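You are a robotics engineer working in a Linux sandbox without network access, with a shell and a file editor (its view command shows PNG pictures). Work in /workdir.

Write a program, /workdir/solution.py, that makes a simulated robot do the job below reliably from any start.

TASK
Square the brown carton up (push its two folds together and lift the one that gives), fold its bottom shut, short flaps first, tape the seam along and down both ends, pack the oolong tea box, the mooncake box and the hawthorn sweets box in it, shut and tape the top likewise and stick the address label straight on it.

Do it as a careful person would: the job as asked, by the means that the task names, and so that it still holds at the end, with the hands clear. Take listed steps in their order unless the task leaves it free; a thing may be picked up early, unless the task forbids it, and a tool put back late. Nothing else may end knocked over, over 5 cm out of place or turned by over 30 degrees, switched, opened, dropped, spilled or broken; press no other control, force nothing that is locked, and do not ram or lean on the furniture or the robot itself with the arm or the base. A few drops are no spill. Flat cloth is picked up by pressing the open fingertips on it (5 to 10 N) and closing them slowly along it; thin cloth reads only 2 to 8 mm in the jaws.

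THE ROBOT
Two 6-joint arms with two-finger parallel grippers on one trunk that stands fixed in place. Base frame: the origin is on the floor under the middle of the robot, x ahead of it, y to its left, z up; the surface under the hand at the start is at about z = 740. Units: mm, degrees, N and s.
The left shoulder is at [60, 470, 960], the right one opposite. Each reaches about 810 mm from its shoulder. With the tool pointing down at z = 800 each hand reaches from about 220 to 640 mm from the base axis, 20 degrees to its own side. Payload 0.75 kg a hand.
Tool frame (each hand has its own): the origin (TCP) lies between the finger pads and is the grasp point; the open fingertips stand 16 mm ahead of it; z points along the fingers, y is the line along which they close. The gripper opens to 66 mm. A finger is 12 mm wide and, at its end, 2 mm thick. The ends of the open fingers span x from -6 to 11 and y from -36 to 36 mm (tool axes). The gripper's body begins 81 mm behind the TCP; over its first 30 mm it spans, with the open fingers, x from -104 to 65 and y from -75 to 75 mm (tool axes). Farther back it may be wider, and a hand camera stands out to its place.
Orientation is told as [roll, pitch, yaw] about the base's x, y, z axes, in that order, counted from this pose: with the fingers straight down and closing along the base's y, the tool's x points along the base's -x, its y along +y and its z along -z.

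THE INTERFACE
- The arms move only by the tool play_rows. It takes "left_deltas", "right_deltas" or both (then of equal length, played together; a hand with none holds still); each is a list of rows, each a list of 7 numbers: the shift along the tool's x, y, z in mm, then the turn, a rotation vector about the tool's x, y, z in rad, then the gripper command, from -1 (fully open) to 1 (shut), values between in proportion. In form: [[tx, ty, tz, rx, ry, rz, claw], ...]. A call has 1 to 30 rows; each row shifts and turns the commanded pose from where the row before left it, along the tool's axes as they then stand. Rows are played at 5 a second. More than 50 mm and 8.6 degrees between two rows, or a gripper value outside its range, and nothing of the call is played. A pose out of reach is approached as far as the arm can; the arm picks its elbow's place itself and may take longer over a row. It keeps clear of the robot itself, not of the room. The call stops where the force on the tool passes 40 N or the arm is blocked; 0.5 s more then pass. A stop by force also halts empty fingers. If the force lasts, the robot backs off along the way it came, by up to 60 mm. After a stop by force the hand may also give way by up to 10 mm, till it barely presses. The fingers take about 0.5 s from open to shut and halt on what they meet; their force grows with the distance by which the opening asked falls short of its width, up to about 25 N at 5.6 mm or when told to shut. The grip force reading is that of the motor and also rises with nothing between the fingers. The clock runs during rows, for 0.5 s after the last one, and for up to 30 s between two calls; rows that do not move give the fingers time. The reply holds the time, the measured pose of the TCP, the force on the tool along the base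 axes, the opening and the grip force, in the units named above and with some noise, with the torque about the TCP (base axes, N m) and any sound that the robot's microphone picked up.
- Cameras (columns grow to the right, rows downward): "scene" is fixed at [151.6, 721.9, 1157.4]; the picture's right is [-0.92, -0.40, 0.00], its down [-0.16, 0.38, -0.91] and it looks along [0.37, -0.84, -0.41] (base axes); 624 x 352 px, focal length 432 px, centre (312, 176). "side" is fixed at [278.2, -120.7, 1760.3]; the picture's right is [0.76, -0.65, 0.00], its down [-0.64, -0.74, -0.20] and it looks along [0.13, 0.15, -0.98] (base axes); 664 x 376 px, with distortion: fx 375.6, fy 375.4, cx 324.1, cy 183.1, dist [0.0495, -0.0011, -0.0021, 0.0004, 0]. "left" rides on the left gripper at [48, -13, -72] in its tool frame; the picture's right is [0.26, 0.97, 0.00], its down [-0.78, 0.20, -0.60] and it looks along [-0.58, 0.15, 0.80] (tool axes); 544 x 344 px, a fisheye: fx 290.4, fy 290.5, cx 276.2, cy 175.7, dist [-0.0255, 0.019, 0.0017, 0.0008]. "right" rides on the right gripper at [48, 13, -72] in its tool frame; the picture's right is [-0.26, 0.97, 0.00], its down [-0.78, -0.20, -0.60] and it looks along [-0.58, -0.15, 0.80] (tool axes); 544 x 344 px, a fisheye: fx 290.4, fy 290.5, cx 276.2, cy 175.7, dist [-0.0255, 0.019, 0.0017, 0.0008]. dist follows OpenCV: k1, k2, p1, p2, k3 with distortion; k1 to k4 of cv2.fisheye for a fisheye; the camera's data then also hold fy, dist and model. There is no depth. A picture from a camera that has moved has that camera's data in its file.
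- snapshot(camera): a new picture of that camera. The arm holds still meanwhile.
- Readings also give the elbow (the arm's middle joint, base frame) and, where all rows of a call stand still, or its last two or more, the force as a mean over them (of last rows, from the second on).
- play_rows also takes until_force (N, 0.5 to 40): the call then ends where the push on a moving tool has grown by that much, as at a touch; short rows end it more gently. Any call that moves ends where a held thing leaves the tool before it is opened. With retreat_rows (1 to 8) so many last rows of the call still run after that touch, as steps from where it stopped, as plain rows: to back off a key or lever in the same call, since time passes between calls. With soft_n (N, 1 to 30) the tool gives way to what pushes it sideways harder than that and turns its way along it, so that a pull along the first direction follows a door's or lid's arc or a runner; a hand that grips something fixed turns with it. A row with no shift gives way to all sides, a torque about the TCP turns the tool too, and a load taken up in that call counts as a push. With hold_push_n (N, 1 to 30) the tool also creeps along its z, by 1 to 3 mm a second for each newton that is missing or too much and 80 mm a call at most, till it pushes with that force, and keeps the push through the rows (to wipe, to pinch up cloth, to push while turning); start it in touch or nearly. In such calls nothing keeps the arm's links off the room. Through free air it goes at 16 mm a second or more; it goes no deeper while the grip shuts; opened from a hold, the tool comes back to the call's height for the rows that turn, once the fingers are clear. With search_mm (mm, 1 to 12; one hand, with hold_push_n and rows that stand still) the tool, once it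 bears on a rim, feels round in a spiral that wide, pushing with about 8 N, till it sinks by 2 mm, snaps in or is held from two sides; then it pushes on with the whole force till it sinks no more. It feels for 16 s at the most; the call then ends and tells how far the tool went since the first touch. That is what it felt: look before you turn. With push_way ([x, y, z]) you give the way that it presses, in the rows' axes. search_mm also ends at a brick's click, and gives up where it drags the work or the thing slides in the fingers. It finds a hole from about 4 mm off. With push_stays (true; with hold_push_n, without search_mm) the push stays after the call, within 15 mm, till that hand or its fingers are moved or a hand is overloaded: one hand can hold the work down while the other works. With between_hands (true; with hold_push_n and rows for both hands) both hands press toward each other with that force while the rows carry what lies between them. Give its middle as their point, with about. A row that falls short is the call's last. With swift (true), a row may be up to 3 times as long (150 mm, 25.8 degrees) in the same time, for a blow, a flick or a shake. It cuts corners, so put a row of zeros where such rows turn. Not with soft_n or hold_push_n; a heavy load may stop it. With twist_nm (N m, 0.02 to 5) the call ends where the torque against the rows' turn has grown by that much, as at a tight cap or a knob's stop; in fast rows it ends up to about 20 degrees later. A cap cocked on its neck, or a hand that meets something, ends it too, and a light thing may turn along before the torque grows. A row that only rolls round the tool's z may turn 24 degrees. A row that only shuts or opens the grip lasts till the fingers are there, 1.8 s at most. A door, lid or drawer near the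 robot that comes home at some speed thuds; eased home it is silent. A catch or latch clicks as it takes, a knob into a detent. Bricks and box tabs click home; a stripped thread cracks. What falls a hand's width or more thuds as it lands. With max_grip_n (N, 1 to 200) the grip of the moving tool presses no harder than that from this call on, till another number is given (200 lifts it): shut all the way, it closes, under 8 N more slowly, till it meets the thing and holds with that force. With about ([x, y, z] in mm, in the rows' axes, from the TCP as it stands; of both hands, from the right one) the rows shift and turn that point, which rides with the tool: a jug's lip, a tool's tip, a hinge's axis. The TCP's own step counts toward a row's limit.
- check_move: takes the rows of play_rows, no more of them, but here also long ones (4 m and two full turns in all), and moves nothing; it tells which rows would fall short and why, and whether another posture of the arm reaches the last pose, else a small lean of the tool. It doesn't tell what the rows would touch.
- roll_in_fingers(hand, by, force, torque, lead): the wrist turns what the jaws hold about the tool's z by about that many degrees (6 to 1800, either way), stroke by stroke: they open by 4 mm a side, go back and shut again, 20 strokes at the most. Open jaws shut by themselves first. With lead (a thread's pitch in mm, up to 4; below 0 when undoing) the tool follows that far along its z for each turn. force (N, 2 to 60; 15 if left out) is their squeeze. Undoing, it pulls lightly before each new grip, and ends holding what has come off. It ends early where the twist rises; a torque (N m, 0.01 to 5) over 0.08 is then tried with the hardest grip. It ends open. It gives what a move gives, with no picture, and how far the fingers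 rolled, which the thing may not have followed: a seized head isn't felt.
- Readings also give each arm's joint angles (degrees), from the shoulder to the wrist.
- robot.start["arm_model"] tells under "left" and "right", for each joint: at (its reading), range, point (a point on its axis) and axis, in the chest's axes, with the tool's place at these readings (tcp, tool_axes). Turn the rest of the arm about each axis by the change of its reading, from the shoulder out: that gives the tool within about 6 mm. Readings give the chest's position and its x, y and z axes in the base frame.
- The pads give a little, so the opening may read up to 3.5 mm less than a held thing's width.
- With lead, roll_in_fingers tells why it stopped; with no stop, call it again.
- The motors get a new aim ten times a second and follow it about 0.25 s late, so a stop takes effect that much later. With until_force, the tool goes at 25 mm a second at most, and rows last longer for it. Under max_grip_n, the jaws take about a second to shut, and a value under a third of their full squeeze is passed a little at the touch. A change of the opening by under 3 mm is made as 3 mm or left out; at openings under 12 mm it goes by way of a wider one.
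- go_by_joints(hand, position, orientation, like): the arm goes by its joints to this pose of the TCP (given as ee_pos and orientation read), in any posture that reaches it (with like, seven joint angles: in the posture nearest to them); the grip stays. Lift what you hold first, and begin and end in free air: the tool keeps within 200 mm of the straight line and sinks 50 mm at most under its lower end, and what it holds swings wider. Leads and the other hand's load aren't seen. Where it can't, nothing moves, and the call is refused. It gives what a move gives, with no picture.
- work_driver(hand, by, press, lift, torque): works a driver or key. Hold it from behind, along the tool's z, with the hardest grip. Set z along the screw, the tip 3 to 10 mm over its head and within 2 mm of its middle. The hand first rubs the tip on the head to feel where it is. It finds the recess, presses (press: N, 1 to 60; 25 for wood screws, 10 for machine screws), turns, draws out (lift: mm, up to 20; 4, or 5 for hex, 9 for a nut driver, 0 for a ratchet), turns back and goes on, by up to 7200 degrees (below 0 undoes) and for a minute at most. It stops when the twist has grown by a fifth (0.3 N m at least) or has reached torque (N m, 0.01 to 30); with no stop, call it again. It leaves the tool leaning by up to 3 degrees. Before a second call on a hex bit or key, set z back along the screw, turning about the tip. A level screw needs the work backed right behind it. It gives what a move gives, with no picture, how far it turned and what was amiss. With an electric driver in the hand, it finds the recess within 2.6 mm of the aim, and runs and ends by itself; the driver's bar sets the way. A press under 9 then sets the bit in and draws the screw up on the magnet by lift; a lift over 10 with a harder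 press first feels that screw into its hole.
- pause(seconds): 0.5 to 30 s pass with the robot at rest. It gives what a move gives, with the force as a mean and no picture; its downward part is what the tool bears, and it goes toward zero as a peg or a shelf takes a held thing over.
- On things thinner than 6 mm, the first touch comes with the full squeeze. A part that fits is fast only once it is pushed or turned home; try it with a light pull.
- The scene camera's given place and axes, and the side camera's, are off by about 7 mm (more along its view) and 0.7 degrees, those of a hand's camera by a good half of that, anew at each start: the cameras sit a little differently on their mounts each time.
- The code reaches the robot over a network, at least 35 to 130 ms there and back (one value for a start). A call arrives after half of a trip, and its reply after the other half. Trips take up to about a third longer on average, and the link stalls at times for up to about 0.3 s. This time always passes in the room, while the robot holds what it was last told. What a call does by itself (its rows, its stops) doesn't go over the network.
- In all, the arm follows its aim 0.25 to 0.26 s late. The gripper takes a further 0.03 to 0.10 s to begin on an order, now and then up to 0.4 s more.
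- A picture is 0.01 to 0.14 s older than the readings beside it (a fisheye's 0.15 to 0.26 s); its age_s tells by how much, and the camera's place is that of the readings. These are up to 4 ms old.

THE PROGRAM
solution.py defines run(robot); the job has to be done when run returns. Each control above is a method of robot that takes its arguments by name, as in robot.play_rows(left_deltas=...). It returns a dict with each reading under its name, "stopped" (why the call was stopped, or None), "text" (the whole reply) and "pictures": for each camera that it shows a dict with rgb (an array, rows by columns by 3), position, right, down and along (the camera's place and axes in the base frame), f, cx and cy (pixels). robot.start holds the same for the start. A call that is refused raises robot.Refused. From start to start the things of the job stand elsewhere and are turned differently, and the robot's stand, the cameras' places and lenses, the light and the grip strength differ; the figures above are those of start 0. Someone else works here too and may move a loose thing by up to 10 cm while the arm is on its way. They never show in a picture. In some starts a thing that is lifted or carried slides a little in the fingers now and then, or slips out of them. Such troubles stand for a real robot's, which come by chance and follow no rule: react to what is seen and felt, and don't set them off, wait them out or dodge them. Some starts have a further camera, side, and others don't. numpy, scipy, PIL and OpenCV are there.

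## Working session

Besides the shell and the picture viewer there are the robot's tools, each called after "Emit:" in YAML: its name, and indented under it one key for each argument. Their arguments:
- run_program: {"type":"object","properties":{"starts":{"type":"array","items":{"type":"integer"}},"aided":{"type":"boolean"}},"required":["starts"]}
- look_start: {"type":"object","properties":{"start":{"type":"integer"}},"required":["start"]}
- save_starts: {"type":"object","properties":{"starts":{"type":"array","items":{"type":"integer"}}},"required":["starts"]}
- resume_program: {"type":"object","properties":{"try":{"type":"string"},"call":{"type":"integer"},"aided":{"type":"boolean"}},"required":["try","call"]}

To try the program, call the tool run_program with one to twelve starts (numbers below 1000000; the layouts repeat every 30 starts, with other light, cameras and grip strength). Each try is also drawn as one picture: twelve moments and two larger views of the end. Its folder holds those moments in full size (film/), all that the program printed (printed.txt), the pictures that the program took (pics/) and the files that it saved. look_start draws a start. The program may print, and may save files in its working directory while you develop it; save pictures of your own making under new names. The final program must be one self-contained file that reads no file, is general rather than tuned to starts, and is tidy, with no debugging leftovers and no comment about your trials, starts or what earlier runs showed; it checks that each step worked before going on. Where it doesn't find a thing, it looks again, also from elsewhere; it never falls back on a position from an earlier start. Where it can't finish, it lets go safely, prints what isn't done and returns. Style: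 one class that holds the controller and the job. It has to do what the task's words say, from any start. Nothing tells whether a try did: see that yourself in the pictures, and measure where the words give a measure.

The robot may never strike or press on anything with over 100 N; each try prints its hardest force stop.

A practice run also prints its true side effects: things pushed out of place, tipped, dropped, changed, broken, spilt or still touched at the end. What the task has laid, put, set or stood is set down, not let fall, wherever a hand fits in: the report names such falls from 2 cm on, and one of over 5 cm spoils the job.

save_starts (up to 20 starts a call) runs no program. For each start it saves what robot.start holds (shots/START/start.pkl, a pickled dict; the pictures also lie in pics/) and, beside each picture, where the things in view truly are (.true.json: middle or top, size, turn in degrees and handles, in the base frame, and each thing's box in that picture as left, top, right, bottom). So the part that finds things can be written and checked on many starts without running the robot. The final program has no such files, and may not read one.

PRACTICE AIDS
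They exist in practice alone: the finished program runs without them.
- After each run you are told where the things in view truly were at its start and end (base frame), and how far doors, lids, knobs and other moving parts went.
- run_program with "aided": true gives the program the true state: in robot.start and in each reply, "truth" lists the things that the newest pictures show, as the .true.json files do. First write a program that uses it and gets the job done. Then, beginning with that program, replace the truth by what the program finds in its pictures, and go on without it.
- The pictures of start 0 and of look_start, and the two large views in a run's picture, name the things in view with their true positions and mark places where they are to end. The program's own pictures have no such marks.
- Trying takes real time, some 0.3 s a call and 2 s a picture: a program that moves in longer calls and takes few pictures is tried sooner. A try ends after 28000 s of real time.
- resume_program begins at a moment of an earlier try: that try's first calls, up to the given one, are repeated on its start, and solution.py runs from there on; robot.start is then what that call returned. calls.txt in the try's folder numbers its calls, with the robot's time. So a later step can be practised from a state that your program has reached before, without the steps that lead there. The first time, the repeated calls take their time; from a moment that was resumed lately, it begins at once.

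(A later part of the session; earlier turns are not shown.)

```bash
cd /workdir; ls; ls dev dev/src; wc -l dev/src/*; cat dev/wrap.py
```

```text
dev
pics
runs
shots
solution.py
start0
v
dev:
__pycache__
build.py
cal.py
camerr.py
design.py
dry.py
dry2.py
dry3.py
ed.py
errfit.py
geo.py
job.py
lay.py
lay2.py
lib.py
mont.py
p.sh
pnp.py
pre.py
reach.py
s.sh
sq.py
src
st
st2
t.py
tl.py
tp.py
viz.py
wrap.py

dev/src:
00_base.py
10_vision.py
20_things.py
30_core.py
40_table.py
50_carton.py
60_tape.py
70_pack.py
80_label.py
90_job.py
  192 dev/src/00_base.py
  244 dev/src/10_vision.py
   94 dev/src/20_things.py
  314 dev/src/30_core.py
  276 dev/src/40_table.py
  292 dev/src/50_carton.py
  237 dev/src/60_tape.py
   69 dev/src/70_pack.py
   66 dev/src/80_label.py
   72 dev/src/90_job.py
 1856 total
"""dev wrapper: state saving for resume, truth, pictures"""
import sys,os,pickle,glob,time,traceback; sys.path.insert(0,'/workdir/dev')
import job; from job import *
np.set_printoptions(precision=1,suppress=True,linewidth=170)
class Spy:
    def __init__(s,robot): s.r=robot; s.start=robot.start; s.Refused=robot.Refused; s.n=0; s.truth={}; s.last=robot.start; s.note(robot.start)
    def note(s,r):
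        for t in r.get('truth',[]): s.truth[t['name']]=t
        if 'left_ee_pos' in r: s.last=r
    def __getattr__(s,k):
        def call(**kw):
            r=getattr(s.r,k)(**kw); s.n+=1; s.note(r)
            if k!='snapshot':
                odd=[l[:200] for l in r['text'].split('\n') if l and not l.startswith(('left_','right_','clock','chest','left joints','right joints','stops so far'))]
                if odd: print('   !!#%d'%s.n,odd)
            return r
        return call
def key(r): return np.r_[r['clock']*8,np.array(r['left_ee_pos'])+r['right_ee_pos'],r['left_joint angles']]
def begin(robot,cls=Packer):
    spy=Spy(robot); P=cls(spy); P.done=0
    if robot.start['clock']>0:
        fs=sorted(glob.glob('/workdir/dev/st2/*.key'),key=os.path.getmtime,reverse=True)
        f=min(fs,key=lambda f:np.abs(np.loadtxt(f)-key(robot.start)).sum().round()); st=pickle.load(open(f[:-4]+'.pkl','rb'))
        spy.n,spy.truth=st.pop('_n'),st.pop('_truth'); P.__dict__.update(st); P.reading=robot.start
        if 'carton' in P.things and len(P.things['carton'][1])==3: P.things['carton']=FLAT,P.things['carton'][1]
    return P
def mark(P,tag=''):
    if getattr(P,'dry',False): return
    P.wait(.5); os.makedirs('/workdir/dev/st2',exist_ok=True); f='/workdir/dev/st2/%d_%d'%(time.time()*100,P.robot.n)
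    st={k:v for k,v in P.__dict__.items() if k not in('robot',) and not callable(v)}; st['reading']={k:v for k,v in P.reading.items() if k not in('pictures',)}
    pickle.dump(dict(st,_n=P.robot.n,_truth=P.robot.truth),open(f+'.pkl','wb')); np.savetxt(f+'.key',key(P.reading))
    print('== call %d t=%.0f %s'%(P.robot.n,P.reading['clock'],tag))
def show(P,tag='',hs=HANDS):
    f=lambda v:' '.join('%.0f'%x for x in v)
    print('  #%d'%P.robot.n,tag,' || '.join('%s %s lag %s F %s w %.1f'%(h[0],f(P.pose(h)[0]),f(P.lag(h)),f(P.reading.get(h+'_mean force',P.reading[h+'_wrist_force'])),P.width(h)) for h in hs))
def ang(P):
    if not P.robot.truth: return
    T=P.robot.truth; c=T.get('brown carton',{})
    print('      T',c.get('centre'),c.get('yaw'),c.get('tilt'),' '.join(''.join(w[0] if w!='back' else 'k' for w in n.split()[2:] if w!='flap')+'=%d'%t['now'] for n,t in sorted(T.items()) if 'now' in t))
def tell(P,*keys):
    for n,t in P.robot.truth.items():
        if any(k in n for k in keys) and 'goal' not in n: print('      T',n.replace('brown carton ',''),t.get('centre',t.get('top')),*[f'{k}={t[k]}' for k in('yaw','tilt','now','foot_top_z') if k in t])
def trueflat(P):
    from pnp import truepose
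    v=truepose(P.robot.truth); return vec(*(v[:2]+70*heading(v[2])[:2]),v[2])
def draw(views,shape,colours=None,name=None,cols=4,w=460):
    ims=[]
    for v in views:
        im=cv2.resize(v['rgb'][...,::-1],None,fx=2,fy=2)
        for s in (shape if isinstance(shape,list) else [shape]):
            for u in outline(v,s)[1]: cv2.circle(im,tuple(np.int32((u+.25)*2*16)),24,(255,0,255),-1,cv2.LINE_AA,4)
        ims.append(cv2.resize(im,(w,w*344//544),interpolation=cv2.INTER_AREA))
    ims+=[ims[0]*0]*(-len(ims)%cols); cv2.imwrite(name,np.vstack([np.hstack(ims[i:i+cols]) for i in range(0,len(ims),cols)]))
PAL=np.array([(150,200,150),(60,100,150),(0,140,255),(0,255,255),(0,0,255),(0,130,0),(128,128,128),(0,0,0),(255,255,255)],np.uint8)
def crops(views,shape,name,size=220,cols=6,classes=True,pad=20):
    ims=[]
    for v in views:
        px=project(v,shape.reshape(-1,3)); c=(px.max(0)+px.min(0))/2; r=np.ptp(px,axis=0).max()/2+pad
        if not(0<c[0]<v['rgb'].shape[1] and 0<c[1]<v['rgb'].shape[0]): continue
        k=size/(2*r); M=np.array([[k,0,size/2-k*c[0]],[0,k,size/2-k*c[1]]])
        for src in (v['rgb'][...,::-1],PAL[v['colour']])[:1+classes]:
            im=cv2.warpAffine(src,M,(size,size))
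            for u in outline(v,shape)[1]: cv2.circle(im,tuple(np.int32((M@np.r_[u,1])*16)),20,(255,0,255),-1,cv2.LINE_AA,4)
            ims.append(im)
    ims+=[ims[0]*0]*(-len(ims)%cols); cv2.imwrite(name,np.vstack([np.hstack(ims[i:i+cols]) for i in range(0,len(ims),cols)]))
def trace(P,moves=True,fits=True):
    """prints after each move and fit"""
    real=job.fit; mv=P.move
    def f(*a,**k):
        r=real(*a,**k)
        if len(r[0])<10: print('    fit',sys._getframe(1).f_code.co_qualname.split('.')[1],r[0],'%.2f'%r[1])
        else: print('    calib %.2f'%r[1])
        return r
    if fits: job.fit=f
    def m(paths,*a,**k):
        r=mv(paths,*a,**k); fr=sys._getframe(1)
        while fr.f_code.co_name in('go','settle','bear','travel','m','split'): name=fr.f_code.co_name; fr=fr.f_back
        if P.verbose and (P.verbose is True or fr.f_code.co_name in P.verbose): show(P,'%s:%d'%(fr.f_code.co_name[:12],fr.f_lineno),list(paths)); P.extra()
        return r
    P.move=m; P.verbose=moves; P.extra=lambda:ang(P)
    lk=P.look
    def look(*c):
        V=lk(*c); P.__dict__.setdefault('_n_looks',0); pickle.dump([{k:v for k,v in w.items() if k not in('light',)} for w in V],open('views%03d.pkl'%P.robot.n,'wb')); return V
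    P.look=look
def loadviews(f):
    V=pickle.load(open(f,'rb'))
    for v in V: sort_colours(v,None)
    return V
def steps(P,*S):
    for name,f in S:
        if name=='lay': P.lay_out(); P.lay_out=lambda:0; mark(P,name); continue
        try: f()
        except Exception as e: print('FAIL',name,repr(e),[x.lineno for x in traceback.extract_tb(sys.exc_info()[2])][1:]); return False
        mark(P,name); ang(P)
    return True
_ang=ang
def ang(P):
    T=P.robot.truth; c=T.get('brown carton')
    if c: print('      T %d %d %d y%d t%d'%(*c['centre'],c['yaw'],c.get('tilt',0)),' '.join(''.join(w[0] if w!='back' else 'k' for w in n.split()[2:] if w!='flap')+'=%d'%t['now'] for n,t in sorted(T.items()) if 'now' in t and abs(t['now'])>2 and not n.endswith(('back wall','right wall'))))
def gun(P):
    t=P.robot.truth.get('red tape gun')
    if t: print('      T gun %d %d %d y%d t%d'%(*t['centre'],t['yaw'],t.get('tilt',0)),end='')
    if P.gun_grip is not None:
        p,Q=P.pose(LEFT); m=p+Q@P.gun_grip[0]; r=p+Q@(P.gun_grip[0]+P.gun_grip[1]@GUN_ROLLER); c=P.things['carton'][1]
        print(' model-true',(m-t['centre']).round(),'roller',((r-placed(UP*(P.level+ON_BOTTOM),c))@turn(UP,c[2])).round(),end='')
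    print()
def gun(P):
    t=P.robot.truth.get('red tape gun'); c=P.robot.truth.get('brown carton')
    if not t: return
    s='      T gun '
    if P.gun_grip is not None and c:
        p,Q=P.pose(LEFT); m=p+Q@P.gun_grip[0]; G=Q@P.gun_grip[1]
        h=vec(*t['handles'][0])-t['centre']; hm=G@vec(-93.7,-19,0); Gt=turn(np.cross(unit(hm),unit(h)),57.3)@G
        R=turn(UP,P.things['carton'][1][2]); a=P.things['carton'][1][2]; a=a+wrap(c['yaw']-a,180); Rt=turn(UP,a)
        side=np.sign((vec(*c['centre'])-placed(0*UP,P.things['carton'][1]))@R[:,1]); mid=vec(*c['centre'])-71.5*side*Rt[:,1]+UP*54
        s+='true-model %s rot %s roller %s true %s'%(((t['centre']-m)@G).round(),(turn_of(G.T@Gt))[1:].round(),P.roller().round(),((t['centre']+Gt@GUN_ROLLER-mid)@Rt).round())
    else: s+='%d %d %d y%d t%d'%(*t['centre'],t['yaw'],t.get('tilt',0))
    print(s)
def strip(views,pose,level,name,extra=()):
    """the seam unrolled, one row a view"""
    u,a=np.meshgrid(np.arange(-205,205,.4),np.arange(60,-60,-.8))
    pts=placed(np.dstack([np.clip(u,-103,103),a,level+ON_BOTTOM-np.maximum(0,np.abs(u)-103)]),pose); rows=[]
    for v in views:
        px=project(v,pts).astype(np.float32); im=cv2.remap(v['rgb'][...,::-1],px[...,0],px[...,1],cv2.INTER_CUBIC)
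        e=(v['eye']-placed(0*UP,pose))@heading(pose[2]); im[(np.abs(u)>103)&(e*np.sign(u)<110)]=0
        for x in(-153,-103,103,153): cv2.line(im,(int((x+205)/.4),0),(int((x+205)/.4),15),(255,0,255))
        cv2.putText(im,v['camera'],(5,30),0,.5,(255,255,255)); rows.append(im)
    cv2.imwrite(name,np.vstack(rows))
def fine(P,names,per=1,pics=False):
    """plays the waypoints of these methods one by one, with prints"""
    mv=P.move; P._shots=[]
    def split(paths,speed=BRISK,rest=0,**k):
        a=(speed,); k['rest']=rest
        stack=[f.name for f in traceback.extract_stack()]
        if not set(stack)&set(names) or set(stack)&{'travel','insist'}: return mv(paths,*a,**k)
        n=len(next(iter(paths.values())))
        for i in range(0,n,per):
            r=mv({h:w[i:i+per] for h,w in paths.items()},*a,**(k if i+per>=n else {**k,'rest':0})); show(P,'',list(paths)); ang(P)
            if pics: P._shots.append([P.robot.snapshot(camera=c)['pictures'][c]['rgb'] for c in pics])
            if not r: return False
        return True
    P.move=split
def sheet(P,name,w=320,cols=4):
    ims=[cv2.resize(im[...,::-1],(w,w*9//16),interpolation=cv2.INTER_AREA) for s in P._shots for im in s]
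    ims+=[ims[0]*0]*(-len(ims)%cols); cv2.imwrite(name,np.vstack([np.hstack(ims[i:i+cols]) for i in range(0,len(ims),cols)]))
def roller(P):
    """true and believed roller in the carton's frame (from the top's middle)"""
    P.robot.snapshot(camera='scene'); t=P.robot.truth.get('red tape gun'); c=P.robot.truth.get('brown carton')
    if not t or P.gun_grip is None: return
    p,Q=P.pose(LEFT); G=Q@P.gun_grip[1]; pose=P.things['carton'][1]
    h=vec(*t['handles'][0])-t['centre']; hm=G@vec(-93.7,-19,0); Gt=turn(np.cross(unit(hm),unit(h)),57.3)@G
    a=pose[2]+wrap(c['yaw']-pose[2],180); Rt=turn(UP,a); side=np.sign((vec(*c['centre'])-placed(0*UP,pose))@Rt[:,1]); mid=vec(*c['centre'])-71.5*side*Rt[:,1]; mid[2]=TABLE+P.level+ON_BOTTOM-(3 if P.level==ON_BOTTOM else 0)
    x=Rt.T@Gt[:,0]; xm=Rt.T@G[:,0]
    print('      T roller',((t['centre']+Gt@GUN_ROLLER-mid)@Rt).round(),'model',((p+Q@P.contact[LEFT]-mid)@Rt).round(),'lean %.0f/%.0f side %.0f'%(np.degrees(np.arctan2(-x[0],-x[2])),np.degrees(np.arctan2(-xm[0],-xm[2])),np.degrees(np.arcsin(x[1]))),'carton',((mid-placed(0*UP,pose))@Rt)[:2].round(),'top',c['centre'][2]-740)
def seat(P):
    """true minus model of the gun, in the gun's axes"""
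    t=P.robot.truth.get('red tape gun')
    if not t or P.gun_grip is None: return
    p,Q=P.pose(LEFT); m=p+Q@P.gun_grip[0]; G=Q@P.gun_grip[1]
    h=vec(*t['handles'][0])-t['centre']; hm=G@vec(-93.7,-19,0); Gt=turn(np.cross(unit(hm),unit(h)),57.3)@G
    print('      T seat',((t['centre']+Gt@GUN_PIVOT-m-G@GUN_PIVOT)@G).round(),turn_of(G.T@Gt)[1:].round())
class Quit(BaseException): pass
def whole(P,upto=99,moves=False,patience=1):
    """the whole job from the marked step on, with marks and prints"""
    trace(P,moves,True); S=P.steps(); lay=P.lay_out
    P.lay_out=lambda:(lay(),mark(P,'laid'))
    if P.robot.truth:
        mv=P.move
        def m(paths,*a,**k):
            r=mv(paths,*a,**k); fr=sys._getframe(1)
            if fr.f_back.f_code.co_name in('tape_runs','land_roller','tape_far_end') and LEFT in paths and any(np.any(w.get('push',0)) for w in paths[LEFT][-1:]): print('  #%d w %.1f a %d'%(P.robot.n,P.width(LEFT),P.tape_aside)); roller(P)
            return r
        P.move=m
    def wrap_action(name,f):
        def g():
            try: return f()
            except Exception as e:
                print('FAIL #%d'%P.robot.n,name,repr(e)[:200],[(x.name,x.lineno) for x in traceback.extract_tb(sys.exc_info()[2]) if x.filename.endswith('job.py')][-4:]); show(P); ang(P); raise
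        return g
    def wrap_check(name,f):
        def g():
            r=wrap_action('check '+name,f)()
            if not r:
                print('NOT YET #%d'%P.robot.n,name); ang(P)
                if P.attempt>=patience: raise Quit
            return r
        return g
    try:
        while P.done<min(upto,len(S)):
            name,a,c=S[P.done]
            if not P.achieve(name,wrap_action(name,a),wrap_check(name,c)): print('GAVE UP',name); P.withdraw(); break
            P.done+=1; mark(P,name); ang(P)
            if 'tape' in name: tell(P,'gun')
            if 'pack' in name: tell(P,name[9:])
            if 'label' in name: tell(P,'label')
    except Quit: print('GAVE UP early')
    except Exception: print('CRASH',traceback.format_exc()[-900:])
    print('\n'*3000)
def true_gun(t,G):
    """true axes of the gun from centre, handle, yaw and tilt, near G"""
    h=vec(*t['handles'][0])-t['centre']
    def res(v):
        R=G@turn(v); x=R[:,0]
        return np.r_[(R@vec(-93.7,-19,0)-h)/.45,(np.degrees(np.arccos(R[2,2]))-t.get('tilt',0))/.3,wrap(bearing(x)-t['yaw'])*norm(x[:2])/(.3*norm(x[:2])+.05),v/15]
    return G@turn(least_squares(res,np.zeros(3)).x)
def roller_of(t,c,pq,grip,pose,level):
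    p,Q=pq; G=Q@grip[1]; Gt=true_gun(t,G)
    a=pose[2]+wrap(c['yaw']-pose[2],180); Rt=turn(UP,a); side=np.sign((vec(*c['centre'])-placed(0*UP,pose))@Rt[:,1]); mid=vec(*c['centre'])-71.5*side*Rt[:,1]; mid[2]=TABLE+level+ON_BOTTOM-(3 if level==ON_BOTTOM else 0)
    f=lambda v:'[%s]'%' '.join('%.0f'%x for x in v)
    off=(mid-placed(0*UP,pose))@Rt
    return 'roller %s believed %s rot %s carton %s'%(f((t['centre']+Gt@GUN_ROLLER-mid)@Rt),f((p+Q@grip[0]+G@GUN_ROLLER-placed(UP*(level+ON_BOTTOM),pose))@turn(UP,pose[2])),f(turn_of(G.T@Gt)),f([*off[:2],a-pose[2]]))
def roller(P):
    P.robot.snapshot(camera='scene'); t=P.robot.truth.get('red tape gun'); c=P.robot.truth.get('brown carton')
    if t and P.gun_grip is not None: print('      T',roller_of(t,c,P.pose(LEFT),P.gun_grip,P.things['carton'][1],P.level))
```

```bash
cd /workdir; cat dev/src/00_base.py dev/src/30_core.py
```

```text
"""Makes up a brown carton, packs three boxes in it, tapes it shut and labels it.

Lengths are in mm, angles in degrees, forces in N. Places are in the base frame. The pose of a
thing on the table is (x, y, heading). The pose of a hand is the TCP and a matrix whose columns
are the tool's axes.
"""
import itertools
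import re
from functools import partial

import cv2
import numpy as np
from scipy.ndimage import distance_transform_edt, gaussian_filter1d, map_coordinates
from scipy.optimize import least_squares
from scipy.spatial.transform import Rotation


# ---------------------------------------------------------------------------------- geometry

def vec(*values):
    return np.array(values, float)


AHEAD, LEFTWARD, UP = np.eye(3)
TABLE = 740.0


def norm(v):
    return np.linalg.norm(v, axis=-1)


def unit(v):
    return v / norm(v)


def cos(angle):
    return np.cos(np.radians(angle))


def sin(angle):
    return np.sin(np.radians(angle))


def wrap(angle, period=360):
    return (angle + period / 2) % period - period / 2


def heading(angle):
    return vec(cos(angle), sin(angle), 0)


def bearing(v):
    return np.degrees(np.arctan2(v[1], v[0]))


def turn(axis, angle=1.0):
    """The rotation by angle times the length of axis."""
    return cv2.Rodrigues(np.radians(angle) * np.asarray(axis, float))[0]


def turn_of(matrix):
    """The rotation vector of a matrix."""
    return np.degrees(Rotation.from_matrix(matrix).as_rotvec())


def frame(along, closing):
    """Tool axes with the fingers pointing one way and closing as nearly as can be another."""
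    z = unit(along)
    y = unit(closing - z * (z @ closing))
    return np.column_stack([np.cross(y, z), y, z])


def placed(points, pose):
    """Points of a thing, given in its own axes from the table top, in the base frame."""
    return points @ turn(UP, pose[2]).T + (pose[0], pose[1], TABLE)


def aim(place=None, axes=None, claw=None, push=None):
    """A waypoint of a hand. What is left out stays as it was; push is the force to exert."""
    given = {'place': place, 'axes': axes, 'claw': claw, 'push': push}
    return {key: value for key, value in given.items() if value is not None}


def tip_aim(place, axes, claw=None, push=None, corner=0):
    """A waypoint given by the fingertips: by their middle, or by a corner along the tool's x."""
    return aim(place - axes @ vec(6 * corner, 0, 16), axes, claw, push)


def opening(width):
    return 1 - width / 33


# -------------------------------------------------------------------------------------- arms
# The six joints of either arm are counted in the left arm's sense.

HANDS = LEFT, RIGHT = 'left', 'right'
SIDE = {LEFT: 1, RIGHT: -1}
SHOULDER = {LEFT: vec(60, 470, 960), RIGHT: vec(60, -470, 960)}
JOINT_SENSE = {LEFT: np.ones(6), RIGHT: vec(-1, 1, 1, -1, 1, -1)}
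UPPER_ARM, FOREARM, HAND_LENGTH, ELBOW_SET = 305.94, 300.0, 200.0, 11.31
JOINT_LOW, JOINT_HIGH = vec(-175, -104, 2, -175, -105, -175), vec(175, 70, 178, 175, 126, 175)
JOINT_STIFFNESS = vec(2.3, 4.6, 4.5, 1.5, 2.5, 1.0)  # N m per degree
JOINT_FRICTION = vec(.18, .85, .42, .2, .25, .28)  # degrees by which a joint trails its command
TOOL_DOWN = np.diag([-1.0, 1.0, -1.0])
OPEN, SHUT = -1.0, 1.0
NO_PUSH = np.zeros(3)


def links(hand, q):
    """The elbow, the wrist, and the frames of the waist, the forearm, the wrist and the tool."""
    waist = turn(UP, -q[0])
    elbow = SHOULDER[hand] + UPPER_ARM * waist @ vec(sin(q[1] + ELBOW_SET), 0, cos(q[1] + ELBOW_SET))
    forearm = waist @ turn(LEFTWARD, q[1] + q[2] - 90) @ turn(AHEAD, -q[3])
    flange = forearm @ turn(LEFTWARD, q[4]) @ turn(AHEAD, -q[5])
    return elbow, elbow + FOREARM * forearm[:, 0], waist, forearm, flange[:, ::-1] * (-1, 1, 1)


def forward(hand, q):
    _, wrist, _, _, axes = links(hand, q)
    return wrist + HAND_LENGTH * axes[:, 2], axes


def inverse(hand, place, axes, near=None):
    """Joint angles for a pose: nearest to near, or else with the wrist bent down.

    A pose that is too far away gives the outstretched arm, which is outside the joints' range.
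    """
    wrist = place - HAND_LENGTH * axes[:, 2] - SHOULDER[hand]
    span = norm(wrist)
    lift = np.degrees(np.arctan2(wrist[2], norm(wrist[:2])) + np.arccos(np.clip(
        (UPPER_ARM ** 2 + span ** 2 - FOREARM ** 2) / (2 * UPPER_ARM * span), -1, 1)))
    bend = np.degrees(np.arccos(np.clip(
        (span ** 2 - UPPER_ARM ** 2 - FOREARM ** 2) / (2 * UPPER_ARM * FOREARM), -1, 1)))
    forearm = turn(UP, bearing(wrist)) @ turn(LEFTWARD, bend - lift)
    m = forearm.T @ (axes * (-1, 1, 1))[:, ::-1]
    q = vec(-bearing(wrist), 90 - lift - ELBOW_SET, bend + ELBOW_SET, -bearing((-m[2, 0], m[1, 0])),
            np.degrees(np.arccos(np.clip(m[0, 0], -1, 1))), -bearing((m[0, 2], m[0, 1])))
    if near is None:
        return q
    flipped = q * (1, 1, 1, 1, -1, 1) + (0, 0, 0, 180, 0, 180)
    return near + min(wrap(q - near), wrap(flipped - near), key=lambda step: np.abs(step).sum())


def joint_margin(q):
    """How far a posture is from the joints' limits and from the outstretched arm."""
    return min((q - JOINT_LOW).min(), (JOINT_HIGH - q).min(), q[2] - ELBOW_SET - 12)


def jacobian(hand, q, point):
    """The shift of a point of the tool frame (m per radian) by each joint, one row a joint."""
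    elbow, wrist, waist, forearm, axes = links(hand, q)
    pivots = np.array([SHOULDER[hand], SHOULDER[hand], elbow, wrist, wrist, wrist])
    ways = np.array([-UP, waist[:, 1], waist[:, 1], -forearm[:, 0], forearm[:, 1], -axes[:, 2]])
    return np.cross(ways, wrist + axes @ (point + (0, 0, HAND_LENGTH)) - pivots) / 1000


def reaches(hand, waypoint, margin=4):
    """Whether a waypoint lies within the joints' range, away from the straight wrist."""
    q = inverse(hand, waypoint['place'], waypoint['axes'])
    return joint_margin(q) > margin and q[4] > 8


def facing(angle, tilt, roll=0):
    """Tool axes with the fingers tilted from straight down toward a heading, the camera behind them.

    With roll the wrist also leans to the left of that heading.
    """
    return turn(UP, angle) @ turn(AHEAD, -roll) @ turn(LEFTWARD, -tilt) @ TOOL_DOWN


def sag(hand, q):
    """The degrees by which the arm's own weight bends its joints."""
    elbow, wrist = links(hand, q)[:2]
    outward = heading(-q[0])
    return vec(0, (elbow + 2 * wrist - 3 * SHOULDER[hand]) @ outward / 920, (wrist - elbow) @ outward / 750, 0, 0, 0)


def camera_mount(hand):
    """The place and the axes (right, down, along) of a hand's camera in the tool frame."""
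    axes = turn(UP, -15 * SIDE[hand]) @ turn(LEFTWARD, -36.5) @ turn(UP, 90)
    return vec(48, -13 * SIDE[hand], -72), axes


def viewing(hand, eye, target, downward):
    """The waypoint that has the hand's camera at eye, with the target above the fingers."""
    offset, mount = camera_mount(hand)
    along = unit(target - eye)
    right = unit(np.cross(downward, along))
    axes = np.column_stack([right, np.cross(along, right), along]) @ turn(AHEAD, -12) @ mount.T
    return aim(eye - axes @ offset, axes)


# ----------------------------------------------------------------------------------- the job

FINGERTIPS = vec(0, 0, 16)
FAST, BRISK, SLOW, CREEP = 200, 120, 70, 40  # mm/s
# Pairs of waypoints for looking: at the carton, at each hand's side of the table, and from elsewhere.
REST, OVERVIEW, *ELSEWHERE = (
    {hand: viewing(hand, vec(x, y * SIDE[hand], z), vec(at_x, at_y * SIDE[hand], at_z), UP) for hand in HANDS}
    for x, y, z, at_x, at_y, at_z in [(300, 320, 1110, 390, 0, 820), (290, 320, 1140, 440, 310, 740),
                                      (460, 240, 1150, 420, 60, 780), (260, 170, 1150, 420, 120, 780),
                                      (420, 460, 1150, 440, 250, 760)])
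HOVER = 110
BOX_GRIP, GUN_WEIGHT, TOP_PRESS, SQUEEZE = 10, 5, 10, 14
TAPE_DROP, HOLD_AT, ON_END = 66, 64, 103 + ROLLER_RADIUS
PACKING_TILT, PACKING_ROLL = 4, 9
SHELF_FRONT, SHELF_HEIGHT = 192, 95
PARKING = {LEFT: vec(420, 300), RIGHT: vec(380, -330)}
SQUARING_POSE = vec(420, 45, -90)
STANDING_POSE = vec(370, 70, 80)
WORK_POSE = vec(352, 45, 46)
ROLLING_POSE = vec(393, -8, 11)
PACKING_POSE = {LEFT: vec(370, 50, 60), RIGHT: vec(365, -35, 55)}
LABEL_ASIDE = -12
ROLLING_POSTURE = vec(68, 5, 140, 45, -27, -30)
LABEL_POSTURE = vec(-40, 20, 120, -45, -55, 115)
# Where the hand cameras look at the flat carton from (y to the hand's own side), and their roll.
SURVEY = {LEFT: [(350, 450, 1090, 120), (470, 480, 1000, 30), (300, 230, 1040, 30),
                 (260, 290, 1060, -50), (540, 240, 1060, -80), (350, 420, 1050, -130)],
          RIGHT: [(300, 470, 1090, 80), (530, 320, 970, 60), (270, 220, 1110, 70),
                  (300, 130, 1050, -90), (510, 90, 1080, -90), (320, 440, 1100, -110)]}


class Packer:
    """The controller of both arms, and the job."""

    def __init__(self, robot):
        self.robot = robot
        self.reading = robot.start
        self.fixed_cameras = [name for name in robot.start['pictures'] if name not in HANDS]
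        self.table_tone = {}
        self.mount_error = {name: np.zeros(6) for name in robot.start['pictures']}
        self.joint_error = {hand: np.zeros(6) for hand in HANDS}
        self.goal = {hand: aim(claw=OPEN) for hand in HANDS}
        self.command, self.slack, self.trim = {}, {}, {}
        self.contact = {hand: FINGERTIPS for hand in HANDS}
        self.adrift = set()
        self.table_top = self.furniture = self.gun_home = None
        self.things, self.packed, self.taped = {}, {}, set()
        self.level = self.gun_grip = self.held_box = self.stop_reason = None
        self.attempt = self.rips = self.bad_strips = self.tape_aside = 0
        for hand in HANDS:
            self.stay(hand)

    # ------------------------------------------------------------------------------- moving

    def read_joints(self, hand):
        axes = Rotation.from_euler('xyz', self.reading[hand + '_orientation'], degrees=True).as_matrix()
        near = np.delete(self.reading[hand + '_joint angles'], 2) * JOINT_SENSE[hand]
        return inverse(hand, vec(*self.reading[hand + '_ee_pos']), axes @ TOOL_DOWN, near)

    def joints(self, hand):
        return self.read_joints(hand) + self.joint_error[hand]

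    def pose(self, hand):
        return forward(hand, self.joints(hand))

    def lag(self, hand):
        """How far the hand is from where it was sent."""
        return self.pose(hand)[0] - self.goal[hand]['place']

    def width(self, hand):
        return self.reading[hand + '_width']

    def stay(self, hand):
        """Takes the place where the hand has come to rest as its goal."""
        self.goal[hand] = {**self.goal[hand], **aim(*self.pose(hand), push=NO_PUSH), 'q': self.joints(hand)}
        self.command[hand] = forward(hand, self.read_joints(hand))
        self.slack[hand], self.trim[hand] = np.zeros(6), np.zeros(6)
        self.adrift.add(hand)

    def row_to(self, hand, goal):
        """The row that leads to a goal, allowing for the joints' errors, friction and softness."""
        q = goal['q']
        self.slack[hand] = np.clip(self.slack[hand] + 3 * (q - self.goal[hand]['q']), -JOINT_FRICTION, JOINT_FRICTION)
        torque = jacobian(hand, q, self.contact[hand]) @ goal['push']
        if hand == LEFT and self.gun_grip is not None:
            torque += jacobian(hand, q, self.gun_grip[0]) @ UP * GUN_WEIGHT
        bend = torque / JOINT_STIFFNESS - sag(hand, q)
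        place, axes = forward(hand, q - self.joint_error[hand] + self.slack[hand] + self.trim[hand] + bend)
        old_place, old_axes = self.command[hand]
        step = np.r_[(place - old_place) @ old_axes, turn_of(old_axes.T @ axes)]
        step /= max(1, norm(step[:3]) / 49, norm(step[3:]) / 8.4)
        self.goal[hand], self.command[hand] = goal, (old_place + old_axes @ step[:3], old_axes @ turn(step[3:]))
        return [*step[:3].tolist(), *np.radians(step[3:]).tolist(), float(goal['claw'])]

    def move(self, paths, speed=BRISK, rest=0, **options):
        """Plays {hand: waypoints} in straight lines, then rest still rows. False if it was stopped."""
        goals = {hand: [self.goal[hand]] for hand in paths}
        for waypoints in zip(*paths.values()):
            legs = {hand: (goals[hand][-1], {**goals[hand][-1], **point}) for hand, point in zip(paths, waypoints)}
            count = int(np.ceil(max(max(norm(b['place'] - a['place']) * 5 / min(speed, 170),
                                        norm(turn_of(b['axes'] @ a['axes'].T)) / min(7, speed / 16),
                                        norm(b['push'] - a['push']) / 3, 1) for a, b in legs.values())))
            for hand, (a, b) in legs.items():
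                swing = turn_of(b['axes'] @ a['axes'].T)
                for part in np.arange(1, count + 1) / count:
                    place, push = (a[key] + part * (b[key] - a[key]) for key in ('place', 'push'))
                    axes = turn(swing, part) @ a['axes']
                    q = inverse(hand, place, axes, goals[hand][-1]['q'])
                    if joint_margin(q) < 0:
                        raise RuntimeError(f'the {hand} hand does not reach {place.round()}')
                    goals[hand].append({**aim(place, axes, b['claw'], push), 'q': q})
        goals = {hand: path[1:] + path[-1:] * rest for hand, path in goals.items()}
        for first in range(0, len(next(iter(goals.values()))), 30):
            rows = {hand + '_deltas': [self.row_to(hand, goal) for goal in path[first:first + 30]]
                    for hand, path in goals.items()}
            self.reading = self.robot.play_rows(**rows, **options)
            self.rips += len(re.findall(r'\brip\b', self.reading['text']))
            if self.reading['stopped']:
                self.take_stop(paths)
                return False
            if 'out of reach' in self.reading['text']:
                self.adrift.update(paths)
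        return True

    def take_stop(self, moving):
        """A stop leaves both hands where they are. One that was only holding something down presses again."""
        reason = self.reading['stopped']
        holding = {hand: [goal] for hand, goal in self.goal.items()
                   if hand not in moving and hand + ' hand' not in reason and goal['push'].any()}
        for hand in HANDS:
            self.stay(hand)
        if holding:
            self.move(holding, CREEP)
        self.stop_reason = reason

    def go(self, paths, speed=BRISK, rest=0, **options):
        """As move, on a way where nothing ought to stop the hands."""
        if not self.move(paths, speed, rest, **options):
            raise RuntimeError(f'the arm was stopped ({self.stop_reason})')

    def shifted(self, hand, shift, **changes):
        return aim(self.goal[hand]['place'] + shift, **changes)

    def settle(self, *hands, within=1.2):
        """Trims the commands till hands in free air are at their goals."""
        for _ in range(3):
            off = [hand for hand in hands if norm(self.lag(hand)) > within]
            if not off:
                return
            for hand in off:
                error = np.clip(self.goal[hand]['q'] - self.joints(hand), -1.5, 1.5)
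                self.trim[hand] = self.trim[hand] + error
                self.slack[hand] = np.where(np.abs(error) > .07, np.sign(error) * JOINT_FRICTION, self.slack[hand])
            self.go({hand: [aim()] for hand in off}, rest=1)

    def bear(self, pushes, depth=25):
        """Creeps hands on till they exert these forces: {hand: force}. False if they sink past a depth."""
        def sunk(since):
            return max((self.pose(hand)[0] - since[hand]) @ unit(push) for hand, push in pushes.items())

        start = {hand: self.pose(hand)[0] for hand in pushes}
        while sunk(start) < depth:
            before = {hand: self.pose(hand)[0] for hand in pushes}
            self.move({hand: [self.shifted(hand, unit(push) * (self.lag(hand) @ unit(push)), push=push)]
                       for hand, push in pushes.items()}, CREEP, rest=1)
            if sunk(before) < .7:
                return True
        return False

    def by_joints(self, hand, q):
        """Lets the robot take a hand to a posture, which also makes its command known exactly."""
        read = q - self.joint_error[hand]
        place, axes = forward(hand, read)
        angles = Rotation.from_matrix(axes @ TOOL_DOWN).as_euler('xyz', degrees=True)
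        self.reading = self.robot.go_by_joints(hand=hand, position=place.tolist(), orientation=angles.tolist(),
                                               like=np.insert(read * JOINT_SENSE[hand], 2, 0).tolist())
        if self.reading['stopped']:
            self.take_stop((hand,))
            raise RuntimeError(f'the arm was stopped ({self.stop_reason})')
        self.stay(hand)
        self.goal[hand].update(aim(*forward(hand, q)), q=q)
        self.command[hand] = place, axes
        self.adrift.discard(hand)

    def travel(self, targets, rest=0):
        """Swings hands by their joints from one pose in free air to another: {hand: waypoint}."""
        ends = {}
        for hand, target in targets.items():
            ends[hand] = inverse(hand, target['place'], target['axes'])
            if self.goal[hand]['q'][4] < 0:
                self.by_joints(hand, ends[hand])
            elif hand in self.adrift or norm(self.lag(hand)) > 15:
                self.by_joints(hand, self.goal[hand]['q'])
            self.trim[hand] = np.zeros(6)
        for count in itertools.count(1):
            paths = {hand: [forward(hand, q) for q in np.linspace(self.goal[hand]['q'], end, count + 1)]
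                     for hand, end in ends.items()}
            if all(norm(b[0] - a[0]) < 34 and np.trace(a[1].T @ b[1]) > 1 + 2 * cos(7)
                   for path in paths.values() for a, b in zip(path, path[1:])):
                break
        self.go({hand: [{**targets[hand], **aim(*pose)} for pose in path[1:]] for hand, path in paths.items()},
                FAST, rest)

    def retire(self, *hands):
        """Takes hands from free air to their resting places, where they look at the carton."""
        self.travel({hand: {**REST[hand], 'claw': OPEN, 'push': NO_PUSH} for hand in hands}, rest=2)

    def wait(self, seconds):
        self.reading = self.robot.pause(seconds=seconds)

    # ------------------------------------------------------------------------------- seeing

    def look(self, *cameras):
        """New views from these cameras."""
        views = []
        for name in cameras:
            view = dict(self.robot.snapshot(camera=name)['pictures'][name], camera=name)
            view['told'] = vec(*view['position']), np.column_stack([view['right'], view['down'], view['along']])
            if name in HANDS:
                view['q'] = self.read_joints(name)
                place, axes = forward(name, view['q'])
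                view['told'] = (view['told'][0] - place) @ axes, axes.T @ view['told'][1]
            self.place_camera(view)
            self.table_tone[name] = sort_colours(view, self.table_tone.get(name))
            views.append(view)
        return views

    def place_camera(self, view):
        """Puts a view's camera where the calibration says that it truly is."""
        name = view['camera']
        error = self.mount_error[name]
        view['eye'], view['axes'] = view['told'][0] + error[3:], turn(error[:3]) @ view['told'][1]
        if name in HANDS:
            place, axes = forward(name, view['q'] + self.joint_error[name])
            view['eye'], view['axes'] = place + axes @ view['eye'], axes @ view['axes']

    def find_flat(self, views):
        """The flat carton. The slots between its upper flaps tell its ends apart."""
        pose, score = search([(FLAT, share(views, 8, CARTON_COLOURS))], range(0, 180, 4))
        if score < .5:
            return None
        pose, _ = fit(lambda v: placed(FLAT, v), pose, (20, 20, 8), views, CARTON_COLOURS)
        darkness = []
        for end in (-1, 1):
            strip = placed(corners(np.arange(10, 51, 2) * end, np.r_[-110:-60:5, 65:115:5], (9,)), pose)
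            dips = []
            for view in views:
                pixels = project(view, strip)
                light = lookup(view['light'][..., 0], pixels, np.nan, order=1).reshape(21, 2, -1).mean(2)
                card = np.isin(lookup(view['colour'], pixels, DARK), CARTON_COLOURS).reshape(21, 2, -1).mean((0, 2))
                dips += list((1 - light.min(0) / np.median(light, 0))[card > .75])
            darkness.append(np.nanmean([0, *dips]))
        if darkness[1] > darkness[0]:
            pose[2] += 180
        pose, support = fit(lambda v: placed(FLAT, v), pose, (20, 20, 8), views, CARTON_COLOURS, (5, 3))
        return (FLAT, vec(*pose[:2], wrap(pose[2] + 90) - 90)) if support > .2 else None

    def look_from(self, post, hands=HANDS):
        """Takes hands from free air to a post, open, and returns views from them and the fixed cameras."""
        self.travel({hand: {**post[hand], 'claw': OPEN, 'push': NO_PUSH} for hand in hands}, rest=2)
        return self.look(*hands, *self.fixed_cameras)

    def insist(self, finder, name, hands=HANDS):
        """What a finder makes of new views. If it finds nothing, the hands look from elsewhere."""
        for post in [REST, OVERVIEW][::1 if name == 'carton' else -1] + ELSEWHERE:
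            found = finder(self.look_from(post, hands))
            if found is not None:
                return found
        raise RuntimeError(f'the {name} is not to be seen')

    def calibrate(self):
        """Finds the errors of the joints and the cameras from views of the flat carton.

        Returns the views.
        """
        for _ in range(3):
            _, rough = self.insist(self.find_flat, 'carton')
            target = vec(np.clip(rough[0], 370, 480), np.clip(rough[1], 30, 170), TABLE)
            views = []
            for stations in zip(*SURVEY.values()):
                targets = {}
                for hand, (x, y, z, roll) in zip(SURVEY, stations):
                    eye = vec(x, y * SIDE[hand], z)
                    targets[hand] = viewing(hand, eye, target, turn(unit(target - eye), roll * SIDE[hand]) @ AHEAD)
                self.travel(targets, rest=2)
                views += self.look(*HANDS)
            views += self.look_from(OVERVIEW) + self.look_from(REST)
            if self.adjust(views, [(FLAT, CARTON_COLOURS, rough)], (40, 24, 12, 6, 3, 3)) > .7:
                return views
        raise RuntimeError('the cameras do not agree with one another')

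    def adjust(self, views, marks, reaches):
        """Fits the errors to views of marks (shape, colours, pose). Returns the share of the edges that agrees."""
        names = list(self.mount_error)
        before = dict(self.joint_error)
        shapes, palette, poses = zip(*marks)
        spreads = [vec(1.2, .5, .5, 3, .8, 2)] * 2 + [vec(.5, .5, .5, 3, 3, 3) * (1 if name in HANDS else 2) for name in names]

        def shapes_of(values):
            places, errors = np.split(values, [3 * len(marks)])
            errors = errors.reshape(-1, 6)
            self.joint_error, self.mount_error = dict(zip(HANDS, errors)), dict(zip(names, errors[2:]))
            for view in views:
                self.place_camera(view)
            return [placed(shape, pose) for shape, pose in zip(shapes, places.reshape(-1, 3))]

        guess = np.concatenate([*poses, *self.joint_error.values(), *self.mount_error.values()])
        spread = np.concatenate([(20, 20, 5)] * len(marks) + spreads)
        _, support = fit_together(shapes_of, guess, spread, views, palette, reaches)
        for hand in HANDS:
            q = self.goal[hand]['q'] + self.joint_error[hand] - before[hand]
            self.goal[hand] = {**self.goal[hand], **aim(*forward(hand, q)), 'q': q}
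        return support
```

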